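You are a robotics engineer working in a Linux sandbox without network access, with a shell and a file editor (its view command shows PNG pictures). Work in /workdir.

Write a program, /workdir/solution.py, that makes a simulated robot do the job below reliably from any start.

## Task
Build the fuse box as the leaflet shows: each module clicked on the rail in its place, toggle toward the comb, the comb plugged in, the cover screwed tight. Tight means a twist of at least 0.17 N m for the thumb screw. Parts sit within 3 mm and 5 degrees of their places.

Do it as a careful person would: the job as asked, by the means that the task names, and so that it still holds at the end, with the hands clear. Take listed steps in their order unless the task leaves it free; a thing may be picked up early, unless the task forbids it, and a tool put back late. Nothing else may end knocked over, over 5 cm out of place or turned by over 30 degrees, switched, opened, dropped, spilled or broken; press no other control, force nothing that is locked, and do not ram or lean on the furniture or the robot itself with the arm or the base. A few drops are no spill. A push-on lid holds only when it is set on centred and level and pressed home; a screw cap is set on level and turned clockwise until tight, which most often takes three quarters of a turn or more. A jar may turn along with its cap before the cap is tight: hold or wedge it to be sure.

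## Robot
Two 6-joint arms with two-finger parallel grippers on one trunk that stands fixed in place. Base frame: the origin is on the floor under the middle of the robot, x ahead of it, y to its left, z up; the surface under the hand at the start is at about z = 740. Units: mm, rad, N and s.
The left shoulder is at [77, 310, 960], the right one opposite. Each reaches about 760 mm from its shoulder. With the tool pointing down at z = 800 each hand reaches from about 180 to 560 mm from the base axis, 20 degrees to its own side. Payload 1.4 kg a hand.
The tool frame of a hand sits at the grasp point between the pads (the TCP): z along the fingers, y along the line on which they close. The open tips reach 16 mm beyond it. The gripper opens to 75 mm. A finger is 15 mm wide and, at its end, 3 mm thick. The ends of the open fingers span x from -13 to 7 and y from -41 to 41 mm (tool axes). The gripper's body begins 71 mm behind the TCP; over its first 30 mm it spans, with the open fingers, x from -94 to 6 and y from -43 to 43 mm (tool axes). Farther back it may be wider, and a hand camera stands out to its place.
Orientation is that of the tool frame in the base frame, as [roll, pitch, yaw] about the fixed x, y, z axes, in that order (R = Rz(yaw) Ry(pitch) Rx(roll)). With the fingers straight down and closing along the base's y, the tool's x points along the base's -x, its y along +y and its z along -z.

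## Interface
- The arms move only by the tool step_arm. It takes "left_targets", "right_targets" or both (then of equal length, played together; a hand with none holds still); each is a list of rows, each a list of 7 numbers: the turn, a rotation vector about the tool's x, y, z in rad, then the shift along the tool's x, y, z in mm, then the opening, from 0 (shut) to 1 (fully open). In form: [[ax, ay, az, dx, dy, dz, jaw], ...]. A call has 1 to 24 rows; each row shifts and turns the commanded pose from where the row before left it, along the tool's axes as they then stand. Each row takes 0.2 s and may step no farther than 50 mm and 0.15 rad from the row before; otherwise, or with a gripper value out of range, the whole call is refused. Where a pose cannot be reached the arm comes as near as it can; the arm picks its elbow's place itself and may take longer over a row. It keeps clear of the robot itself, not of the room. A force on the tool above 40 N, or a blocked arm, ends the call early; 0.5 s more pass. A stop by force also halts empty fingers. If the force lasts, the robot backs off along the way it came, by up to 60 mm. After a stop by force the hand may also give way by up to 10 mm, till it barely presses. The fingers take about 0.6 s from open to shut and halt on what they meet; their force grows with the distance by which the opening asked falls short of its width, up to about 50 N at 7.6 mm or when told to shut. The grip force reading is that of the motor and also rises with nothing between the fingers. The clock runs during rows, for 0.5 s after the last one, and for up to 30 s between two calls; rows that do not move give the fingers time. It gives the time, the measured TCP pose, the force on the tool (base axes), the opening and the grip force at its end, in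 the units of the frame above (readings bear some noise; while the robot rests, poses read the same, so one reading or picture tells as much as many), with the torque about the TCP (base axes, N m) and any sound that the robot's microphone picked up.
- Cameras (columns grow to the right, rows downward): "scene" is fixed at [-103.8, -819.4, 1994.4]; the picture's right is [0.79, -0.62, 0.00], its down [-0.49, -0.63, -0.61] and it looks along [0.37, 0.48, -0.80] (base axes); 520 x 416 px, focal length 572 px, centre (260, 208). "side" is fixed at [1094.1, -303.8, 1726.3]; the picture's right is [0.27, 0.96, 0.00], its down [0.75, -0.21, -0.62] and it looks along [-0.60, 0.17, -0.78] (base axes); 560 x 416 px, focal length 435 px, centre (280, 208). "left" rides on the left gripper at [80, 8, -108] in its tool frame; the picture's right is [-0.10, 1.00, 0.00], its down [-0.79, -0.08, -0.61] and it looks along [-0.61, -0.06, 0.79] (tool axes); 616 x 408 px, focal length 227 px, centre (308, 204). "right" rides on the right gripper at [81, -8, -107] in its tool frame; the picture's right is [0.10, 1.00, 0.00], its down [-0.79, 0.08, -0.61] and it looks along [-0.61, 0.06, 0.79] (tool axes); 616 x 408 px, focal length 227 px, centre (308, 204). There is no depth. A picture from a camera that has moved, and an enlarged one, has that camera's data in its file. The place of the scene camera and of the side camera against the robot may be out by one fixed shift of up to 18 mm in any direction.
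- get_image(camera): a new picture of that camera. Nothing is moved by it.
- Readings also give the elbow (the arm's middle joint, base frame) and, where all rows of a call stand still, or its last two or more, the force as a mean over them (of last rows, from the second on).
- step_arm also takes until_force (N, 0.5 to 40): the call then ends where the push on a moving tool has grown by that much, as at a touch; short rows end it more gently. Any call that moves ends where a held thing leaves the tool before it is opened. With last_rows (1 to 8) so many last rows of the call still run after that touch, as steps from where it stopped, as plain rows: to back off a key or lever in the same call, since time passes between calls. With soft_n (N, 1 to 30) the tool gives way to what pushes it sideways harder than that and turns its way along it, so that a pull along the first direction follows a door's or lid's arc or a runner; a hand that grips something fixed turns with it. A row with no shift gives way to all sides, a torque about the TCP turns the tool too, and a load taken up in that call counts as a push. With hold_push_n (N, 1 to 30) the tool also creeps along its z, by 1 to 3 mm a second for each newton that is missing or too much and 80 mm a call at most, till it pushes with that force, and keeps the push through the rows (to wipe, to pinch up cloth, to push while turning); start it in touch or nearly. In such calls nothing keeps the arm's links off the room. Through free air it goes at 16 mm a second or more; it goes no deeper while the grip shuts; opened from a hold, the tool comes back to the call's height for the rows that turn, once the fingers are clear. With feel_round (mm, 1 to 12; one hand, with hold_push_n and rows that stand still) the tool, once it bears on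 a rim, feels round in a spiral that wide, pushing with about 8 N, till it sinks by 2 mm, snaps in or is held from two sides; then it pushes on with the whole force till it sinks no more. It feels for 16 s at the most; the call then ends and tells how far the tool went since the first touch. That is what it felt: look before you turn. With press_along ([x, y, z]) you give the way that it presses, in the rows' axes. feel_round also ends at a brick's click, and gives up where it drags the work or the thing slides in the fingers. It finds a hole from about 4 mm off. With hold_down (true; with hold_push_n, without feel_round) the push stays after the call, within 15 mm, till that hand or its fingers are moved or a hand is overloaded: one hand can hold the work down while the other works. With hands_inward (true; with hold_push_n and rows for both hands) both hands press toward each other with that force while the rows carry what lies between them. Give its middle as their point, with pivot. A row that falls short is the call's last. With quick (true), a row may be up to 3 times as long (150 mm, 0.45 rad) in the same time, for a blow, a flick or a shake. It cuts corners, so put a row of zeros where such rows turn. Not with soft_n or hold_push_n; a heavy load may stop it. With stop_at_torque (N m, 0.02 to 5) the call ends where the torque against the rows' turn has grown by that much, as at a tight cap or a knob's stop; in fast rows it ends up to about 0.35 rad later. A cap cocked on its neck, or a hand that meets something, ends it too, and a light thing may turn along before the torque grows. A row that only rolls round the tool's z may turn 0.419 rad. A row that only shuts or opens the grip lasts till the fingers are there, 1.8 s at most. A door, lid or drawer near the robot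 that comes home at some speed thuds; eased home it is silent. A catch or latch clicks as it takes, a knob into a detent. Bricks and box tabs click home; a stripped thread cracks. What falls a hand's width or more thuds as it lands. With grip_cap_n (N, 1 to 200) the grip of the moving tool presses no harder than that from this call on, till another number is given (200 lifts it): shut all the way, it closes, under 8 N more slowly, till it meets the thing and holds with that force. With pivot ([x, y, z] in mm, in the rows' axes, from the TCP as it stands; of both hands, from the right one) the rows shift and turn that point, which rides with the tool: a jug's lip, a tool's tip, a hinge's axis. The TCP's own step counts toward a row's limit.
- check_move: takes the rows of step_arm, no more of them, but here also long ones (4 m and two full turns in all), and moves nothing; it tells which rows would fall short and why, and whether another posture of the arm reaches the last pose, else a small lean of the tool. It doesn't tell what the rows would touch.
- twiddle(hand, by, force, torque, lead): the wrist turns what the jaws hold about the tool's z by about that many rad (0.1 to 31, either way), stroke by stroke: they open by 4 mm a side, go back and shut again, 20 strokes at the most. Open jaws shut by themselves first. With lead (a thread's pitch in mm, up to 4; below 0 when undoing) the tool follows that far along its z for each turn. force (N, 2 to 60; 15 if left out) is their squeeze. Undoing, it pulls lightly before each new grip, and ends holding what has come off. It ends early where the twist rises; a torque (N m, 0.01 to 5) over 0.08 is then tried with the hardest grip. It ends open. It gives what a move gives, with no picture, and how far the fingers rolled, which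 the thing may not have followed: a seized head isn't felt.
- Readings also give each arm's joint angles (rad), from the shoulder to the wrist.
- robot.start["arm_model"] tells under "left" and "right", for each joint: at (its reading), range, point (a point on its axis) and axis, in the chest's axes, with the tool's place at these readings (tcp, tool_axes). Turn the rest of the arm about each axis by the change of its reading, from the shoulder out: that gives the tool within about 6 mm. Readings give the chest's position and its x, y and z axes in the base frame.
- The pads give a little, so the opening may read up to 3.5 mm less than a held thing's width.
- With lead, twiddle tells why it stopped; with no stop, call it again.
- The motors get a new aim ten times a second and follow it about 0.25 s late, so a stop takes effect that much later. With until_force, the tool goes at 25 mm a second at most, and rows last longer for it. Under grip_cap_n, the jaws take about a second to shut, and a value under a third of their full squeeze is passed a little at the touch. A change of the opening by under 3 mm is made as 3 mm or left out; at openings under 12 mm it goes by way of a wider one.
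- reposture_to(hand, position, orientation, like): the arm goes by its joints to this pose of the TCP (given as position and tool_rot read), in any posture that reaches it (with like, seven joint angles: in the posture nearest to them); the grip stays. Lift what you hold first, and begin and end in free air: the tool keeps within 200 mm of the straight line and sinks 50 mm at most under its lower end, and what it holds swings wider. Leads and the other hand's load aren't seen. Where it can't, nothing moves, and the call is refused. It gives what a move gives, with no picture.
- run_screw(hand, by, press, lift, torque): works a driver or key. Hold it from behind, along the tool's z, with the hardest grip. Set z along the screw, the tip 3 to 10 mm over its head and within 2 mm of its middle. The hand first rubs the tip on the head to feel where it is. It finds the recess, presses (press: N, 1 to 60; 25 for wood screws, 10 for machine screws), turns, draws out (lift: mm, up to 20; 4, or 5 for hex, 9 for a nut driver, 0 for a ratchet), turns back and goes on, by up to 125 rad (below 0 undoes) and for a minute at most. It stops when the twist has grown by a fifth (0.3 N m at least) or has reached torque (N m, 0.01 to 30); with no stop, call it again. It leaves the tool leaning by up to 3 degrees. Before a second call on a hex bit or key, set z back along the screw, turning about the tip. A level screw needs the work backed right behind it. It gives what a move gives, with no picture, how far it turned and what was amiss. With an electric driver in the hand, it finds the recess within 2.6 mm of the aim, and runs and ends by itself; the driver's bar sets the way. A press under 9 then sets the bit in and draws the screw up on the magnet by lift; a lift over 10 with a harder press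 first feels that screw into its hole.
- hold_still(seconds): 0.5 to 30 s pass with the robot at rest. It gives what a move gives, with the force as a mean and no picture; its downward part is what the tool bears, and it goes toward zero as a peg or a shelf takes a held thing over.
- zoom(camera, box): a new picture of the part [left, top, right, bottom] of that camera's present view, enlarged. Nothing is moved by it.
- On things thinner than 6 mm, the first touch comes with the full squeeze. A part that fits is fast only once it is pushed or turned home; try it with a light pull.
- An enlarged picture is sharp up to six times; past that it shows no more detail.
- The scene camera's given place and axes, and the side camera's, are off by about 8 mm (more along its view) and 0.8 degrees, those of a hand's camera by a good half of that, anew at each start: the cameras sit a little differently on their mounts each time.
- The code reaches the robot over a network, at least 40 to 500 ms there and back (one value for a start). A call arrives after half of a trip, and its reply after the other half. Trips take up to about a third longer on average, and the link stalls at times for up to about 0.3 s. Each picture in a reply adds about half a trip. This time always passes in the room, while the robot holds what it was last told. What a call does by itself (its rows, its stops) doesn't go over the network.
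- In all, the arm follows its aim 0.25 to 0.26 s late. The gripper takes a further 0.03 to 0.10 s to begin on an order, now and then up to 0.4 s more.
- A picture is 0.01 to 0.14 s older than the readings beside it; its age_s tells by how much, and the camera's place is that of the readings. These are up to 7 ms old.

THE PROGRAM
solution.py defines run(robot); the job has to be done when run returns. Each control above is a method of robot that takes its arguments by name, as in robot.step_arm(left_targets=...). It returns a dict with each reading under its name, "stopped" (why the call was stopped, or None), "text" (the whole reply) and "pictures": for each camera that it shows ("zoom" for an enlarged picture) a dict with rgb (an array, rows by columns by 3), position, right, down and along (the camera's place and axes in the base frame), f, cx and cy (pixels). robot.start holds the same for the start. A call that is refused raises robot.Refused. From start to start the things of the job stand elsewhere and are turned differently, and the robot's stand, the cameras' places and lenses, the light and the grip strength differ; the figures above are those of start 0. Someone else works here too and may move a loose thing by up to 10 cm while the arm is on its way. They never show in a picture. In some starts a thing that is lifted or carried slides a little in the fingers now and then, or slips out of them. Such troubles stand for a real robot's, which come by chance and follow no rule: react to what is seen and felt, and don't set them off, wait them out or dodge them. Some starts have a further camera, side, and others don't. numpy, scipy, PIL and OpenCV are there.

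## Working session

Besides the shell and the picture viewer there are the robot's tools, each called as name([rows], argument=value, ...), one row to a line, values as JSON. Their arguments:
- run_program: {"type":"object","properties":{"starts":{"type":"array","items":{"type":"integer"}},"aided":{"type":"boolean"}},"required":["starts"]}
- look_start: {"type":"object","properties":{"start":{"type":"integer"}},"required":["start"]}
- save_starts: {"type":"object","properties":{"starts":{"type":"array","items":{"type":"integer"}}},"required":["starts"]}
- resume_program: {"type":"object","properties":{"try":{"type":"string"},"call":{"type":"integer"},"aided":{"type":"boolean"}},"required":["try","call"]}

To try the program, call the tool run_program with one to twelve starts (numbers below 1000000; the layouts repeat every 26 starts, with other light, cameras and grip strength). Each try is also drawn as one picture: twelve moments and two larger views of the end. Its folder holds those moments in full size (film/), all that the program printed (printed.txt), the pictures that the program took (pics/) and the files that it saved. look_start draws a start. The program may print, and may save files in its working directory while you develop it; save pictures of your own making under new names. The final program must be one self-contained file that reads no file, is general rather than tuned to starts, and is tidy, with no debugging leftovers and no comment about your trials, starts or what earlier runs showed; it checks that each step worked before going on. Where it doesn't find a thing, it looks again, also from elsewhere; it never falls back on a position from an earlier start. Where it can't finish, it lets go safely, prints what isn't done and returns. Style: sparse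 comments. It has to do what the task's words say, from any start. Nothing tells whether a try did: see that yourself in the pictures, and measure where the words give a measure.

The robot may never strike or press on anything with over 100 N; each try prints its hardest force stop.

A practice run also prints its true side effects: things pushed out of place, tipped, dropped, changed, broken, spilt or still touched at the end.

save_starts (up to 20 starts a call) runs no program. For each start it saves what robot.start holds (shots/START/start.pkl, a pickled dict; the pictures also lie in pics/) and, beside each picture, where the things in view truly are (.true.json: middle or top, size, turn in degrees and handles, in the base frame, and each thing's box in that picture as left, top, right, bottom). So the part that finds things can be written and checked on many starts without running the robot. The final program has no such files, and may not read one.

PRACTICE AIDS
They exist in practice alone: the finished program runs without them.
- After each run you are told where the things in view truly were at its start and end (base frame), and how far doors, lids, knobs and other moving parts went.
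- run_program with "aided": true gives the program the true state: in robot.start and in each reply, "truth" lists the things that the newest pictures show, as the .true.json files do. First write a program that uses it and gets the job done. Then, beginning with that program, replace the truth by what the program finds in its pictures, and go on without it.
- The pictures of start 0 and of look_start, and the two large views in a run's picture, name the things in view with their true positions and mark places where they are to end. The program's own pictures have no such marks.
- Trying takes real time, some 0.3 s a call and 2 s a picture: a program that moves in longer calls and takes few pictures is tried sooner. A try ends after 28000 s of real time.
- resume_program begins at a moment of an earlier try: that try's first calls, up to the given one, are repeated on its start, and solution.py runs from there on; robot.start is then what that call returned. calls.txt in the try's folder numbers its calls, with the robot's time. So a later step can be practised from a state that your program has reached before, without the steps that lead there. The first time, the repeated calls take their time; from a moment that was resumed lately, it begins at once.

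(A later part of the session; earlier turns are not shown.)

run_program(starts=[78,79,80,81,82,83,84,85,86,87,88,89])

```text
start 78: the program ran to its end; ended at 2421 s after 1346 calls; force stops 0; side effects: none; picture: runs/054_start78/film.png
truly, at the start (base frame, mm): fuse box middle [613.0, -129.0, 785.0], turned -88.0 degrees; neutral bar middle [628.0, 413.0, 754.0], turned -138.0 degrees; earth bar middle [695.0, 91.0, 754.0], turned -92.0 degrees; busbar comb middle [425.0, -260.0, 756.0], turned -73.0 degrees; fuse box cover middle [596.0, -546.0, 785.0], turned -93.0 degrees; earth leakage module middle [581.0, 152.0, 766.0], turned -97.0 degrees; rail breaker middle [405.0, 229.0, 792.0], turned -97.0 degrees; rail breaker middle [422.0, 372.0, 792.0], turned -97.0 degrees; rail breaker middle [527.0, 263.0, 792.0], turned -97.0 degrees; rail breaker middle [521.0, 215.0, 792.0], turned -97.0 degrees; rail breaker middle [417.0, 324.0, 792.0], turned -97.0 degrees; rail breaker middle [411.0, 277.0, 792.0], turned -97.0 degrees; thumb screw middle [383.0, -149.0, 755.0], turned -94.0 degrees; thumb screw middle [314.0, -272.0, 755.0], turned 6.0 degrees; breaker board middle [508.0, 289.0, 749.0], turned -97.0 degrees
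truly, at the end (base frame, mm): fuse box middle [346.0, -6.0, 785.0], turned -91.0 degrees; neutral bar middle [405.0, 39.0, 776.0], turned 89.0 degrees; earth bar middle [403.0, -53.0, 776.0], turned 89.0 degrees; busbar comb middle [297.0, -15.0, 817.0], turned -91.0 degrees; fuse box cover middle [346.0, -5.0, 813.0], turned -91.0 degrees; earth leakage module middle [335.0, 48.0, 803.0], turned -91.0 degrees; rail breaker middle [334.0, 22.0, 803.0], turned -91.0 degrees; rail breaker middle [334.0, 4.0, 803.0], turned -91.0 degrees; rail breaker middle [334.0, -14.0, 803.0], turned -91.0 degrees; rail breaker middle [333.0, -50.0, 803.0], turned -91.0 degrees; rail breaker middle [333.0, -32.0, 803.0], turned -91.0 degrees; rail breaker middle [333.0, -68.0, 803.0], turned -91.0 degrees; thumb screw middle [344.0, -116.0, 833.0], turned 85.0 degrees; thumb screw middle [348.0, 104.0, 833.0], turned 61.0 degrees; cover board middle [516.0, -450.0, 754.0], turned -93.0 degrees; breaker board middle [508.0, 289.0, 749.0], turned -97.0 degrees
The fuse box is built.

start 79: the program ran to its end; ended at 2859 s after 1500 calls; force stops 0; side effects: none; picture: runs/054_start79/film.png
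truly, at the start (base frame, mm): fuse box middle [620.0, -70.0, 785.0], turned -90.0 degrees; neutral bar middle [513.0, 180.0, 754.0], turned -103.0 degrees; earth bar middle [580.0, 442.0, 766.0], turned 1.0 degrees; busbar comb middle [306.0, -181.0, 749.0], turned -165.0 degrees; fuse box cover middle [508.0, -553.0, 785.0], turned -17.0 degrees; earth leakage module middle [653.0, 149.0, 758.0], turned -60.0 degrees; rail breaker middle [425.0, 270.0, 792.0], turned -89.0 degrees; rail breaker middle [423.0, 414.0, 792.0], turned -89.0 degrees; rail breaker middle [541.0, 320.0, 792.0], turned -89.0 degrees; rail breaker middle [542.0, 272.0, 792.0], turned -89.0 degrees; rail breaker middle [424.0, 366.0, 792.0], turned -89.0 degrees; rail breaker middle [424.0, 318.0, 792.0], turned -89.0 degrees; thumb screw middle [402.0, -140.0, 755.0], turned 80.0 degrees; thumb screw middle [453.0, -92.0, 755.0], turned -96.0 degrees; breaker board middle [519.0, 344.0, 749.0], turned -89.0 degrees; cover board middle [493.0, -415.0, 754.0], turned -95.0 degrees
truly, at the end (base frame, mm): fuse box middle [354.0, -13.0, 785.0], turned -91.0 degrees; neutral bar middle [413.0, 31.0, 776.0], turned -92.0 degrees; earth bar middle [411.0, -61.0, 776.0], turned -91.0 degrees; busbar comb middle [305.0, -21.0, 817.0], turned -91.0 degrees; fuse box cover middle [354.0, -13.0, 813.0], turned -91.0 degrees; earth leakage module middle [343.0, 41.0, 803.0], turned -91.0 degrees; rail breaker middle [343.0, 14.0, 803.0], turned -91.0 degrees; rail breaker middle [342.0, -4.0, 803.0], turned -91.0 degrees; rail breaker middle [342.0, -22.0, 803.0], turned -91.0 degrees; rail breaker middle [341.0, -58.0, 803.0], turned -91.0 degrees; rail breaker middle [342.0, -40.0, 803.0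], turned -91.0 degrees; rail breaker middle [341.0, -76.0, 803.0], turned -91.0 degrees; thumb screw middle [357.0, 97.0, 833.0], turned -162.0 degrees; thumb screw middle [352.0, -123.0, 833.0], turned -9.0 degrees; cover board middle [493.0, -415.0, 754.0], turned -95.0 degrees; breaker board middle [519.0, 344.0, 749.0], turned -89.0 degrees
Trying again: the earth leakage module could not be lined up with its place.
Trying again: the yellow breaker could not be lined up with its place.
The fuse box is built.

start 80: the program ran to its end; ended at 2168 s after 1446 calls; force stops 1, the hardest at 40 N; side effects: none; picture: runs/054_start80/film.png
truly, at the start (base frame, mm): fuse box middle [620.0, -70.0, 785.0], turned -90.0 degrees; neutral bar middle [689.0, 144.0, 754.0], turned 166.0 degrees; earth bar middle [539.0, 178.0, 754.0], turned 91.0 degrees; busbar comb middle [417.0, -130.0, 749.0], turned -18.0 degrees; fuse box cover middle [514.0, -485.0, 788.0], turned -82.0 degrees; earth leakage module middle [635.0, 288.0, 770.0], turned -58.0 degrees; rail breaker middle [416.0, 265.0, 792.0], turned -85.0 degrees; rail breaker middle [403.0, 409.0, 792.0], turned -85.0 degrees; rail breaker middle [528.0, 323.0, 792.0], turned -85.0 degrees; rail breaker middle [532.0, 275.0, 792.0], turned -85.0 degrees; rail breaker middle [407.0, 361.0, 792.0], turned -85.0 degrees; rail breaker middle [411.0, 313.0, 792.0], turned -85.0 degrees; thumb screw middle [468.0, -260.0, 767.0], turned 63.0 degrees; thumb screw middle [565.0, -274.0, 767.0], turned 148.0 degrees; breaker board middle [504.0, 345.0, 749.0], turned -85.0 degrees; cover board middle [543.0, -384.0, 754.0], turned -88.0 degrees
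truly, at the end (base frame, mm): fuse box middle [356.0, -8.0, 785.0], turned -90.0 degrees; neutral bar middle [414.0, 38.0, 776.0], turned 90.0 degrees; earth bar middle [414.0, -54.0, 776.0], turned 90.0 degrees; busbar comb middle [307.0, -17.0, 817.0], turned -90.0 degrees; fuse box cover middle [356.0, -8.0, 813.0], turned -90.0 degrees; earth leakage module middle [344.0, 46.0, 803.0], turned -90.0 degrees; rail breaker middle [344.0, 19.0, 803.0], turned -90.0 degrees; rail breaker middle [344.0, -17.0, 803.0], turned -90.0 degrees; rail breaker middle [344.0, 1.0, 803.0], turned -90.0 degrees; rail breaker middle [344.0, -35.0, 803.0], turned -90.0 degrees; rail breaker middle [343.0, -53.0, 803.0], turned -90.0 degrees; rail breaker middle [343.0, -71.0, 803.0], turned -90.0 degrees; thumb screw middle [356.0, 102.0, 833.0], turned 82.0 degrees; thumb screw middle [355.0, -118.0, 833.0], turned 45.0 degrees; breaker board middle [504.0, 345.0, 749.0], turned -85.0 degrees; cover board middle [543.0, -384.0, 754.0], turned -88.0 degrees
The fuse box is built.

start 81: the program ran to its end; ended at 2130 s after 1336 calls; force stops 0; side effects: none; picture: runs/054_start81/film.png
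truly, at the start (base frame, mm): fuse box middle [608.0, -64.0, 785.0], turned -88.0 degrees; neutral bar middle [326.0, 227.0, 754.0], turned 124.0 degrees; earth bar middle [627.0, 299.0, 766.0], turned 125.0 degrees; busbar comb middle [363.0, -96.0, 749.0], turned 104.0 degrees; fuse box cover middle [528.0, -491.0, 787.0], turned -10.0 degrees; earth leakage module middle [737.0, 347.0, 758.0], turned 11.0 degrees; rail breaker middle [420.0, 261.0, 792.0], turned -89.0 degrees; rail breaker middle [417.0, 405.0, 792.0], turned -89.0 degrees; rail breaker middle [536.0, 310.0, 792.0], turned -89.0 degrees; rail breaker middle [537.0, 262.0, 792.0], turned -89.0 degrees; rail breaker middle [418.0, 357.0, 792.0], turned -89.0 degrees; rail breaker middle [419.0, 309.0, 792.0], turned -89.0 degrees; thumb screw middle [384.0, -212.0, 755.0], turned -28.0 degrees; thumb screw middle [463.0, -227.0, 755.0], turned -55.0 degrees; breaker board middle [513.0, 334.0, 749.0], turned -89.0 degrees; cover board middle [515.0, -413.0, 754.0], turned -99.0 degrees
truly, at the end (base frame, mm): fuse box middle [354.0, 22.0, 785.0], turned -91.0 degrees; neutral bar middle [413.0, 68.0, 776.0], turned 89.0 degrees; earth bar middle [411.0, -25.0, 776.0], turned 89.0 degrees; busbar comb middle [305.0, 14.0, 817.0], turned -91.0 degrees; fuse box cover middle [354.0, 21.0, 813.0], turned -91.0 degrees; earth leakage module middle [342.0, 77.0, 803.0], turned -90.0 degrees; rail breaker middle [342.0, 49.0, 803.0], turned -91.0 degrees; rail breaker middle [342.0, 31.0, 803.0], turned -91.0 degrees; rail breaker middle [342.0, 13.0, 803.0], turned -91.0 degrees; rail breaker middle [341.0, -5.0, 803.0], turned -91.0 degrees; rail breaker middle [341.0, -23.0, 803.0], turned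 -91.0 degrees; rail breaker middle [341.0, -41.0, 803.0], turned -91.0 degrees; thumb screw middle [355.0, 132.0, 833.0], turned -30.0 degrees; thumb screw middle [352.0, -88.0, 833.0], turned -171.0 degrees; cover board middle [515.0, -413.0, 754.0], turned -99.0 degrees; breaker board middle [513.0, 334.0, 749.0], turned -89.0 degrees
Trying again: the blue breaker slipped in the fingers.
The fuse box is built.

start 82: the program ran to its end; ended at 4860 s after 3017 calls; force stops 0; side effects: none; picture: runs/054_start82/film.png
truly, at the start (base frame, mm): fuse box middle [670.0, -120.0, 785.0], turned -90.0 degrees; neutral bar middle [742.0, 405.0, 754.0], turned -76.0 degrees; earth bar middle [615.0, 123.0, 754.0], turned -57.0 degrees; busbar comb middle [462.0, -179.0, 749.0], turned 84.0 degrees; fuse box cover middle [560.0, -567.0, 788.0], turned -176.0 degrees; earth leakage module middle [497.0, 48.0, 758.0], turned -128.0 degrees; rail breaker middle [459.0, 220.0, 792.0], turned -89.0 degrees; rail breaker middle [458.0, 364.0, 792.0], turned -89.0 degrees; rail breaker middle [576.0, 269.0, 792.0], turned -89.0 degrees; rail breaker middle [576.0, 221.0, 792.0], turned -89.0 degrees; rail breaker middle [458.0, 316.0, 792.0], turned -89.0 degrees; rail breaker middle [459.0, 268.0, 792.0], turned -89.0 degrees; thumb screw middle [387.0, -103.0, 755.0], turned 95.0 degrees; thumb screw middle [387.0, -213.0, 755.0], turned 146.0 degrees; breaker board middle [554.0, 293.0, 749.0], turned -89.0 degrees
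truly, at the end (base frame, mm): fuse box middle [670.0, -120.0, 785.0], turned -90.0 degrees; neutral bar middle [742.0, 405.0, 754.0], turned -76.0 degrees; earth bar middle [286.0, 371.0, 754.0], turned 78.0 degrees; busbar comb middle [336.0, -271.0, 749.0], turned 180.0 degrees; fuse box cover middle [320.0, -22.0, 776.0], turned -80.0 degrees; earth leakage module middle [514.0, 57.0, 758.0], turned -139.0 degrees; rail breaker middle [459.0, 220.0, 792.0], turned -89.0 degrees; rail breaker middle [458.0, 364.0, 792.0], turned -89.0 degrees; rail breaker middle [576.0, 269.0, 792.0], turned -89.0 degrees; rail breaker middle [576.0, 221.0, 792.0], turned -89.0 degrees; rail breaker middle [458.0, 316.0, 792.0], turned -89.0 degrees; rail breaker middle [459.0, 268.0, 792.0], turned -89.0 degrees; thumb screw middle [388.0, -29.0, 752.0], turned -72.0 degrees; thumb screw middle [387.0, -213.0, 755.0], turned 146.0 degrees; cover board middle [548.0, -464.0, 754.0], turned -79.0 degrees
Trying again: the fingers missed the earth leakage module.
Trying again: the earth leakage module was not found.
Trying again: the comb slipped in the fingers.
Trying again: could not get a good grip on the cover.
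Trying again: could not get a good grip on the cover.
Trying again: could not get a good grip on the cover.
Trying again: the box was not found.
Trying again: the cover slipped in the fingers.
Trying again: could not get a good grip on the cover.
Trying again: could not get a good grip on the cover.
Trying again: the box was not found.
Trying again: could not get a good grip on the cover.
Not done: blue bar, green bar, earth leakage module, orange breaker, blue breaker, blue breaker, yellow breaker, yellow breaker, red breaker, comb, cover, thumb screw, thumb screw.

start 83: the program ran to its end; ended at 2484 s after 1285 calls; force stops 0; side effects: none; picture: runs/054_start83/film.png
truly, at the start (base frame, mm): fuse box middle [595.0, -43.0, 785.0], turned -92.0 degrees; neutral bar middle [621.0, 475.0, 746.0], turned -58.0 degrees; earth bar middle [455.0, 478.0, 746.0], turned 34.0 degrees; busbar comb middle [289.0, -112.0, 749.0], turned -101.0 degrees; fuse box cover middle [475.0, -472.0, 788.0], turned 67.0 degrees; earth leakage module middle [714.0, 340.0, 758.0], turned 156.0 degrees; rail breaker middle [424.0, 271.0, 792.0], turned -93.0 degrees; rail breaker middle [431.0, 415.0, 792.0], turned -93.0 degrees; rail breaker middle [543.0, 313.0, 792.0], turned -93.0 degrees; rail breaker middle [541.0, 265.0, 792.0], turned -93.0 degrees; rail breaker middle [429.0, 367.0, 792.0], turned -93.0 degrees; rail breaker middle [427.0, 319.0, 792.0], turned -93.0 degrees; thumb screw middle [362.0, -249.0, 755.0], turned -161.0 degrees; thumb screw middle [433.0, -234.0, 755.0], turned -152.0 degrees; breaker board middle [523.0, 338.0, 749.0], turned -93.0 degrees; cover board middle [515.0, -393.0, 754.0], turned -94.0 degrees
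truly, at the end (base frame, mm): fuse box middle [350.0, 17.0, 785.0], turned -89.0 degrees; neutral bar middle [408.0, 64.0, 776.0], turned -89.0 degrees; earth bar middle [409.0, -29.0, 776.0], turned 90.0 degrees; busbar comb middle [302.0, 8.0, 817.0], turned -90.0 degrees; fuse box cover middle [350.0, 17.0, 813.0], turned -89.0 degrees; earth leakage module middle [338.0, 71.0, 803.0], turned -90.0 degrees; rail breaker middle [338.0, 43.0, 803.0], turned -89.0 degrees; rail breaker middle [338.0, 7.0, 803.0], turned -90.0 degrees; rail breaker middle [338.0, 25.0, 803.0], turned -90.0 degrees; rail breaker middle [338.0, -11.0, 803.0], turned -89.0 degrees; rail breaker middle [339.0, -29.0, 803.0], turned -90.0 degrees; rail breaker middle [339.0, -47.0, 803.0], turned -89.0 degrees; thumb screw middle [351.0, -93.0, 833.0], turned 130.0 degrees; thumb screw middle [349.0, 127.0, 833.0], turned -150.0 degrees; cover board middle [515.0, -393.0, 754.0], turned -94.0 degrees; breaker board middle [523.0, 338.0, 749.0], turned -93.0 degrees
The fuse box is built.

start 84: the program ran to its end; ended at 2688 s after 1618 calls; force stops 0; side effects: none; picture: runs/054_start84/film.png
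truly, at the start (base frame, mm): fuse box middle [670.0, -120.0, 785.0], turned -90.0 degrees; neutral bar middle [695.0, 324.0, 766.0], turned -43.0 degrees; earth bar middle [661.0, 444.0, 754.0], turned -68.0 degrees; busbar comb middle [476.0, -47.0, 749.0], turned -62.0 degrees; fuse box cover middle [508.0, -552.0, 788.0], turned -86.0 degrees; earth leakage module middle [608.0, 111.0, 758.0], turned 1.0 degrees; rail breaker middle [459.0, 224.0, 792.0], turned -88.0 degrees; rail breaker middle [454.0, 368.0, 792.0], turned -88.0 degrees; rail breaker middle [574.0, 276.0, 792.0], turned -88.0 degrees; rail breaker middle [576.0, 228.0, 792.0], turned -88.0 degrees; rail breaker middle [456.0, 320.0, 792.0], turned -88.0 degrees; rail breaker middle [457.0, 272.0, 792.0], turned -88.0 degrees; thumb screw middle [352.0, -198.0, 755.0], turned -93.0 degrees; thumb screw middle [361.0, -124.0, 755.0], turned -145.0 degrees; breaker board middle [551.0, 299.0, 749.0], turned -88.0 degrees
truly, at the end (base frame, mm): fuse box middle [361.0, 16.0, 785.0], turned -93.0 degrees; neutral bar middle [422.0, 58.0, 776.0], turned 87.0 degrees; earth bar middle [416.0, -33.0, 776.0], turned -93.0 degrees; busbar comb middle [312.0, 9.0, 817.0], turned -94.0 degrees; fuse box cover middle [361.0, 15.0, 813.0], turned -93.0 degrees; earth leakage module middle [352.0, 71.0, 803.0], turned -93.0 degrees; rail breaker middle [350.0, 43.0, 803.0], turned -94.0 degrees; rail breaker middle [349.0, 26.0, 803.0], turned -94.0 degrees; rail breaker middle [348.0, 8.0, 803.0], turned -93.0 degrees; rail breaker middle [346.0, -28.0, 803.0], turned -93.0 degrees; rail breaker middle [347.0, -10.0, 803.0], turned -93.0 degrees; rail breaker middle [345.0, -46.0, 803.0], turned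 -94.0 degrees; thumb screw middle [367.0, 126.0, 833.0], turned -125.0 degrees; thumb screw middle [354.0, -94.0, 833.0], turned -162.0 degrees; cover board middle [546.0, -460.0, 754.0], turned -99.0 degrees
Trying again: the earth leakage module slipped in the fingers.
Trying again: the blue breaker slipped in the fingers.
Trying again: the blue breaker slipped in the fingers.
The fuse box is built.

start 85: the program ran to its end; ended at 2294 s after 1432 calls; force stops 0; side effects: none; picture: runs/054_start85/film.png
truly, at the start (base frame, mm): fuse box middle [608.0, -66.0, 785.0], turned -92.0 degrees; neutral bar middle [668.0, 377.0, 763.0], turned 167.0 degrees; earth bar middle [650.0, 126.0, 754.0], turned -158.0 degrees; busbar comb middle [621.0, -329.0, 766.0], turned -6.0 degrees; fuse box cover middle [507.0, -445.0, 788.0], turned 172.0 degrees; earth leakage module middle [666.0, 483.0, 764.0], turned 88.0 degrees; rail breaker middle [420.0, 270.0, 792.0], turned -89.0 degrees; rail breaker middle [417.0, 414.0, 792.0], turned -89.0 degrees; rail breaker middle [536.0, 321.0, 792.0], turned -89.0 degrees; rail breaker middle [537.0, 273.0, 792.0], turned -89.0 degrees; rail breaker middle [418.0, 366.0, 792.0], turned -89.0 degrees; rail breaker middle [419.0, 318.0, 792.0], turned -89.0 degrees; thumb screw middle [410.0, -116.0, 755.0], turned 163.0 degrees; thumb screw middle [532.0, -276.0, 767.0], turned 175.0 degrees; breaker board middle [513.0, 344.0, 749.0], turned -89.0 degrees; cover board middle [543.0, -416.0, 754.0], turned -96.0 degrees
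truly, at the end (base frame, mm): fuse box middle [333.0, -47.0, 785.0], turned -91.0 degrees; neutral bar middle [392.0, -2.0, 776.0], turned -92.0 degrees; earth bar middle [390.0, -94.0, 776.0], turned 88.0 degrees; busbar comb middle [284.0, -55.0, 817.0], turned -91.0 degrees; fuse box cover middle [333.0, -47.0, 813.0], turned -92.0 degrees; earth leakage module middle [322.0, 8.0, 803.0], turned -91.0 degrees; rail breaker middle [322.0, -20.0, 803.0], turned -91.0 degrees; rail breaker middle [321.0, -56.0, 803.0], turned -92.0 degrees; rail breaker middle [321.0, -38.0, 803.0], turned -92.0 degrees; rail breaker middle [320.0, -74.0, 803.0], turned -91.0 degrees; rail breaker middle [320.0, -92.0, 803.0], turned -92.0 degrees; rail breaker middle [319.0, -110.0, 803.0], turned -91.0 degrees; thumb screw middle [336.0, 63.0, 833.0], turned -8.0 degrees; thumb screw middle [330.0, -157.0, 833.0], turned 82.0 degrees; breaker board middle [513.0, 344.0, 749.0], turned -89.0 degrees; cover board middle [543.0, -416.0, 754.0], turned -96.0 degrees
Trying again: the blue bar slipped in the fingers.
The fuse box is built.

start 86: the program ran to its end; ended at 2458 s after 1351 calls; force stops 0; side effects: none; picture: runs/054_start86/film.png
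truly, at the start (base frame, mm): fuse box middle [670.0, -20.0, 785.0], turned -90.0 degrees; neutral bar middle [426.0, 189.0, 754.0], turned -177.0 degrees; earth bar middle [487.0, 533.0, 754.0], turned 130.0 degrees; busbar comb middle [411.0, -102.0, 749.0], turned -26.0 degrees; fuse box cover middle [584.0, -405.0, 788.0], turned -7.0 degrees; earth leakage module middle [587.0, 196.0, 758.0], turned -132.0 degrees; rail breaker middle [455.0, 324.0, 792.0], turned -90.0 degrees; rail breaker middle [456.0, 468.0, 792.0], turned -90.0 degrees; rail breaker middle [572.0, 371.0, 792.0], turned -90.0 degrees; rail breaker middle [572.0, 323.0, 792.0], turned -90.0 degrees; rail breaker middle [455.0, 420.0, 792.0], turned -90.0 degrees; rail breaker middle [455.0, 372.0, 792.0], turned -90.0 degrees; thumb screw middle [488.0, 27.0, 755.0], turned 144.0 degrees; thumb screw middle [715.0, -300.0, 767.0], turned 91.0 degrees; breaker board middle [550.0, 396.0, 749.0], turned -90.0 degrees
truly, at the end (base frame, mm): fuse box middle [348.0, 2.0, 785.0], turned -91.0 degrees; neutral bar middle [407.0, 47.0, 776.0], turned 89.0 degrees; earth bar middle [406.0, -45.0, 776.0], turned -91.0 degrees; busbar comb middle [301.0, -7.0, 817.0], turned -91.0 degrees; fuse box cover middle [348.0, 2.0, 813.0], turned -91.0 degrees; earth leakage module middle [337.0, 56.0, 803.0], turned -91.0 degrees; rail breaker middle [337.0, 29.0, 803.0], turned -91.0 degrees; rail breaker middle [336.0, 11.0, 803.0], turned -91.0 degrees; rail breaker middle [336.0, -7.0, 803.0], turned -91.0 degrees; rail breaker middle [336.0, -43.0, 803.0], turned -91.0 degrees; rail breaker middle [336.0, -25.0, 803.0], turned -91.0 degrees; rail breaker middle [335.0, -61.0, 803.0], turned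 -91.0 degrees; thumb screw middle [347.0, -108.0, 833.0], turned -129.0 degrees; thumb screw middle [350.0, 112.0, 833.0], turned 180.0 degrees; breaker board middle [550.0, 396.0, 749.0], turned -90.0 degrees
The fuse box is built.

start 87: the program ran to its end; ended at 2505 s after 1612 calls; force stops 0; side effects: none; picture: runs/054_start87/film.png
truly, at the start (base frame, mm): fuse box middle [608.0, -125.0, 785.0], turned -88.0 degrees; neutral bar middle [708.0, 225.0, 754.0], turned -96.0 degrees; earth bar middle [688.0, 392.0, 746.0], turned 138.0 degrees; busbar comb middle [354.0, -176.0, 749.0], turned -155.0 degrees; fuse box cover middle [584.0, -554.0, 788.0], turned -44.0 degrees; earth leakage module middle [636.0, 85.0, 758.0], turned -103.0 degrees; rail breaker middle [430.0, 200.0, 792.0], turned -87.0 degrees; rail breaker middle [421.0, 344.0, 792.0], turned -87.0 degrees; rail breaker middle [544.0, 255.0, 792.0], turned -87.0 degrees; rail breaker middle [547.0, 207.0, 792.0], turned -87.0 degrees; rail breaker middle [424.0, 296.0, 792.0], turned -87.0 degrees; rail breaker middle [427.0, 248.0, 792.0], turned -87.0 degrees; thumb screw middle [440.0, -134.0, 755.0], turned -119.0 degrees; thumb screw middle [703.0, -388.0, 767.0], turned -144.0 degrees; breaker board middle [520.0, 278.0, 749.0], turned -87.0 degrees; cover board middle [540.0, -466.0, 754.0], turned -102.0 degrees
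truly, at the end (base frame, mm): fuse box middle [332.0, -15.0, 785.0], turned -90.0 degrees; neutral bar middle [390.0, 31.0, 776.0], turned 90.0 degrees; earth bar middle [389.0, -61.0, 776.0], turned -90.0 degrees; busbar comb middle [283.0, -23.0, 817.0], turned -90.0 degrees; fuse box cover middle [331.0, -15.0, 813.0], turned -90.0 degrees; earth leakage module middle [320.0, 39.0, 803.0], turned -90.0 degrees; rail breaker middle [320.0, 12.0, 803.0], turned -90.0 degrees; rail breaker middle [320.0, -6.0, 803.0], turned -90.0 degrees; rail breaker middle [320.0, -24.0, 803.0], turned -90.0 degrees; rail breaker middle [319.0, -60.0, 803.0], turned -91.0 degrees; rail breaker middle [319.0, -42.0, 803.0], turned -90.0 degrees; rail breaker middle [319.0, -78.0, 803.0], turned -90.0 degrees; thumb screw middle [332.0, 95.0, 833.0], turned -50.0 degrees; thumb screw middle [331.0, -125.0, 833.0], turned 73.0 degrees; cover board middle [540.0, -466.0, 754.0], turned -102.0 degrees
Trying again: the earth leakage module could not be lined up with its place.
Trying again: the earth leakage module could not be lined up with its place.
Trying again: the earth leakage module slipped in the fingers.
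The fuse box is built.

start 88: the program ran to its end; ended at 1928 s after 1256 calls; force stops 0; side effects: none; picture: runs/054_start88/film.png
truly, at the start (base frame, mm): fuse box middle [601.0, -43.0, 785.0], turned -90.0 degrees; neutral bar middle [342.0, 276.0, 754.0], turned -88.0 degrees; earth bar middle [714.0, 351.0, 754.0], turned 119.0 degrees; busbar comb middle [593.0, -231.0, 749.0], turned 176.0 degrees; fuse box cover middle [560.0, -427.0, 788.0], turned 164.0 degrees; earth leakage module middle [572.0, 179.0, 758.0], turned 2.0 degrees; rail breaker middle [432.0, 261.0, 792.0], turned -90.0 degrees; rail breaker middle [432.0, 405.0, 792.0], turned -90.0 degrees; rail breaker middle [549.0, 308.0, 792.0], turned -90.0 degrees; rail breaker middle [549.0, 260.0, 792.0], turned -90.0 degrees; rail breaker middle [432.0, 357.0, 792.0], turned -90.0 degrees; rail breaker middle [432.0, 309.0, 792.0], turned -90.0 degrees; thumb screw middle [483.0, -278.0, 767.0], turned 31.0 degrees; thumb screw middle [346.0, -163.0, 755.0], turned -90.0 degrees; cover board middle [545.0, -387.0, 754.0], turned -99.0 degrees; breaker board middle [527.0, 332.0, 749.0], turned -90.0 degrees
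truly, at the end (base frame, mm): fuse box middle [352.0, 50.0, 785.0], turned -92.0 degrees; neutral bar middle [412.0, 94.0, 776.0], turned 88.0 degrees; earth bar middle [409.0, 2.0, 776.0], turned -92.0 degrees; busbar comb middle [304.0, 43.0, 817.0], turned -92.0 degrees; fuse box cover middle [353.0, 49.0, 813.0], turned -92.0 degrees; earth leakage module middle [342.0, 105.0, 803.0], turned -92.0 degrees; rail breaker middle [341.0, 77.0, 803.0], turned -92.0 degrees; rail breaker middle [341.0, 59.0, 803.0], turned -92.0 degrees; rail breaker middle [340.0, 41.0, 803.0], turned -92.0 degrees; rail breaker middle [340.0, 23.0, 803.0], turned -92.0 degrees; rail breaker middle [339.0, 6.0, 803.0], turned -92.0 degrees; rail breaker middle [338.0, -13.0, 803.0], turned -92.0 degrees; thumb screw middle [349.0, -60.0, 833.0], turned 26.0 degrees; thumb screw middle [356.0, 160.0, 833.0], turned -73.0 degrees; cover board middle [545.0, -387.0, 754.0], turned -99.0 degrees; breaker board middle [527.0, 332.0, 749.0], turned -90.0 degrees
The fuse box is built.

start 89: the program ran to its end; ended at 2165 s after 1313 calls; force stops 0; side effects: none; picture: runs/054_start89/film.png
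truly, at the start (base frame, mm): fuse box middle [620.0, -20.0, 785.0], turned -90.0 degrees; neutral bar middle [494.0, 548.0, 754.0], turned 80.0 degrees; earth bar middle [356.0, 508.0, 754.0], turned -88.0 degrees; busbar comb middle [422.0, 36.0, 749.0], turned -137.0 degrees; fuse box cover middle [474.0, -488.0, 785.0], turned -162.0 degrees; earth leakage module middle [377.0, 239.0, 758.0], turned -5.0 degrees; rail breaker middle [431.0, 316.0, 792.0], turned -90.0 degrees; rail breaker middle [431.0, 460.0, 792.0], turned -90.0 degrees; rail breaker middle [548.0, 364.0, 792.0], turned -90.0 degrees; rail breaker middle [548.0, 316.0, 792.0], turned -90.0 degrees; rail breaker middle [431.0, 412.0, 792.0], turned -90.0 degrees; rail breaker middle [431.0, 364.0, 792.0], turned -90.0 degrees; thumb screw middle [348.0, -138.0, 755.0], turned 14.0 degrees; thumb screw middle [477.0, -266.0, 767.0], turned 26.0 degrees; cover board middle [522.0, -368.0, 754.0], turned -78.0 degrees; breaker board middle [526.0, 388.0, 749.0], turned -90.0 degrees
truly, at the end (base frame, mm): fuse box middle [350.0, 9.0, 785.0], turned -91.0 degrees; neutral bar middle [409.0, 54.0, 776.0], turned -91.0 degrees; earth bar middle [407.0, -38.0, 776.0], turned 89.0 degrees; busbar comb middle [302.0, 1.0, 817.0], turned -91.0 degrees; fuse box cover middle [350.0, 10.0, 813.0], turned -91.0 degrees; earth leakage module middle [339.0, 63.0, 803.0], turned -91.0 degrees; rail breaker middle [338.0, 36.0, 803.0], turned -91.0 degrees; rail breaker middle [338.0, 0.0, 803.0], turned -91.0 degrees; rail breaker middle [338.0, 18.0, 803.0], turned -91.0 degrees; rail breaker middle [337.0, -18.0, 803.0], turned -91.0 degrees; rail breaker middle [337.0, -36.0, 803.0], turned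 -91.0 degrees; rail breaker middle [337.0, -54.0, 803.0], turned -91.0 degrees; thumb screw middle [348.0, -101.0, 833.0], turned 22.0 degrees; thumb screw middle [352.0, 119.0, 833.0], turned 18.0 degrees; cover board middle [522.0, -368.0, 754.0], turned -78.0 degrees; breaker board middle [526.0, 388.0, 749.0], turned -90.0 degrees
The fuse box is built.
```

```bash
cd /workdir/runs/054_start82; ls | head; ls pics | wc -l; sed -n 1,60p calls.txt | cut -c1-200
```

```text
calls.txt
film
film.png
pics
printed.txt
solution.py
3384
1 0.8 s reposture_to
2 1.6 s step_arm
3 1.8 s zoom
4 3.0 s step_arm
5 3.2 s zoom
6 4.2 s reposture_to
7 5.0 s step_arm
8 5.1 s zoom
9 6.4 s step_arm
10 6.6 s zoom
11 12.3 s step_arm
12 13.3 s step_arm
13 18.0 s step_arm
14 18.1 s zoom
15 18.3 s zoom
16 18.5 s zoom
17 18.7 s zoom
18 18.9 s zoom
19 19.1 s zoom
20 22.0 s step_arm
21 22.1 s zoom
22 22.3 s zoom
23 22.5 s zoom
24 22.7 s zoom
25 22.9 s zoom
26 23.1 s zoom
27 27.2 s step_arm
28 27.4 s zoom
29 27.6 s zoom
30 27.8 s zoom
31 27.9 s zoom
32 28.1 s zoom
33 28.3 s zoom
34 33.9 s step_arm
35 35.3 s step_arm
36 35.4 s zoom
37 35.6 s zoom
38 35.8 s zoom
39 36.0 s zoom
40 36.2 s zoom
41 36.4 s zoom
42 41.5 s step_arm
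43 46.8 s step_arm
44 46.9 s zoom
45 47.1 s zoom
46 47.3 s zoom
47 47.5 s zoom
48 47.7 s zoom
49 47.9 s zoom
50 50.8 s step_arm
51 50.9 s zoom
52 51.1 s zoom
53 51.3 s zoom
54 51.5 s zoom
55 51.7 s zoom
56 51.9 s zoom
57 56.0 s step_arm
58 56.1 s zoom
59 56.4 s zoom
60 56.5 s zoom
```

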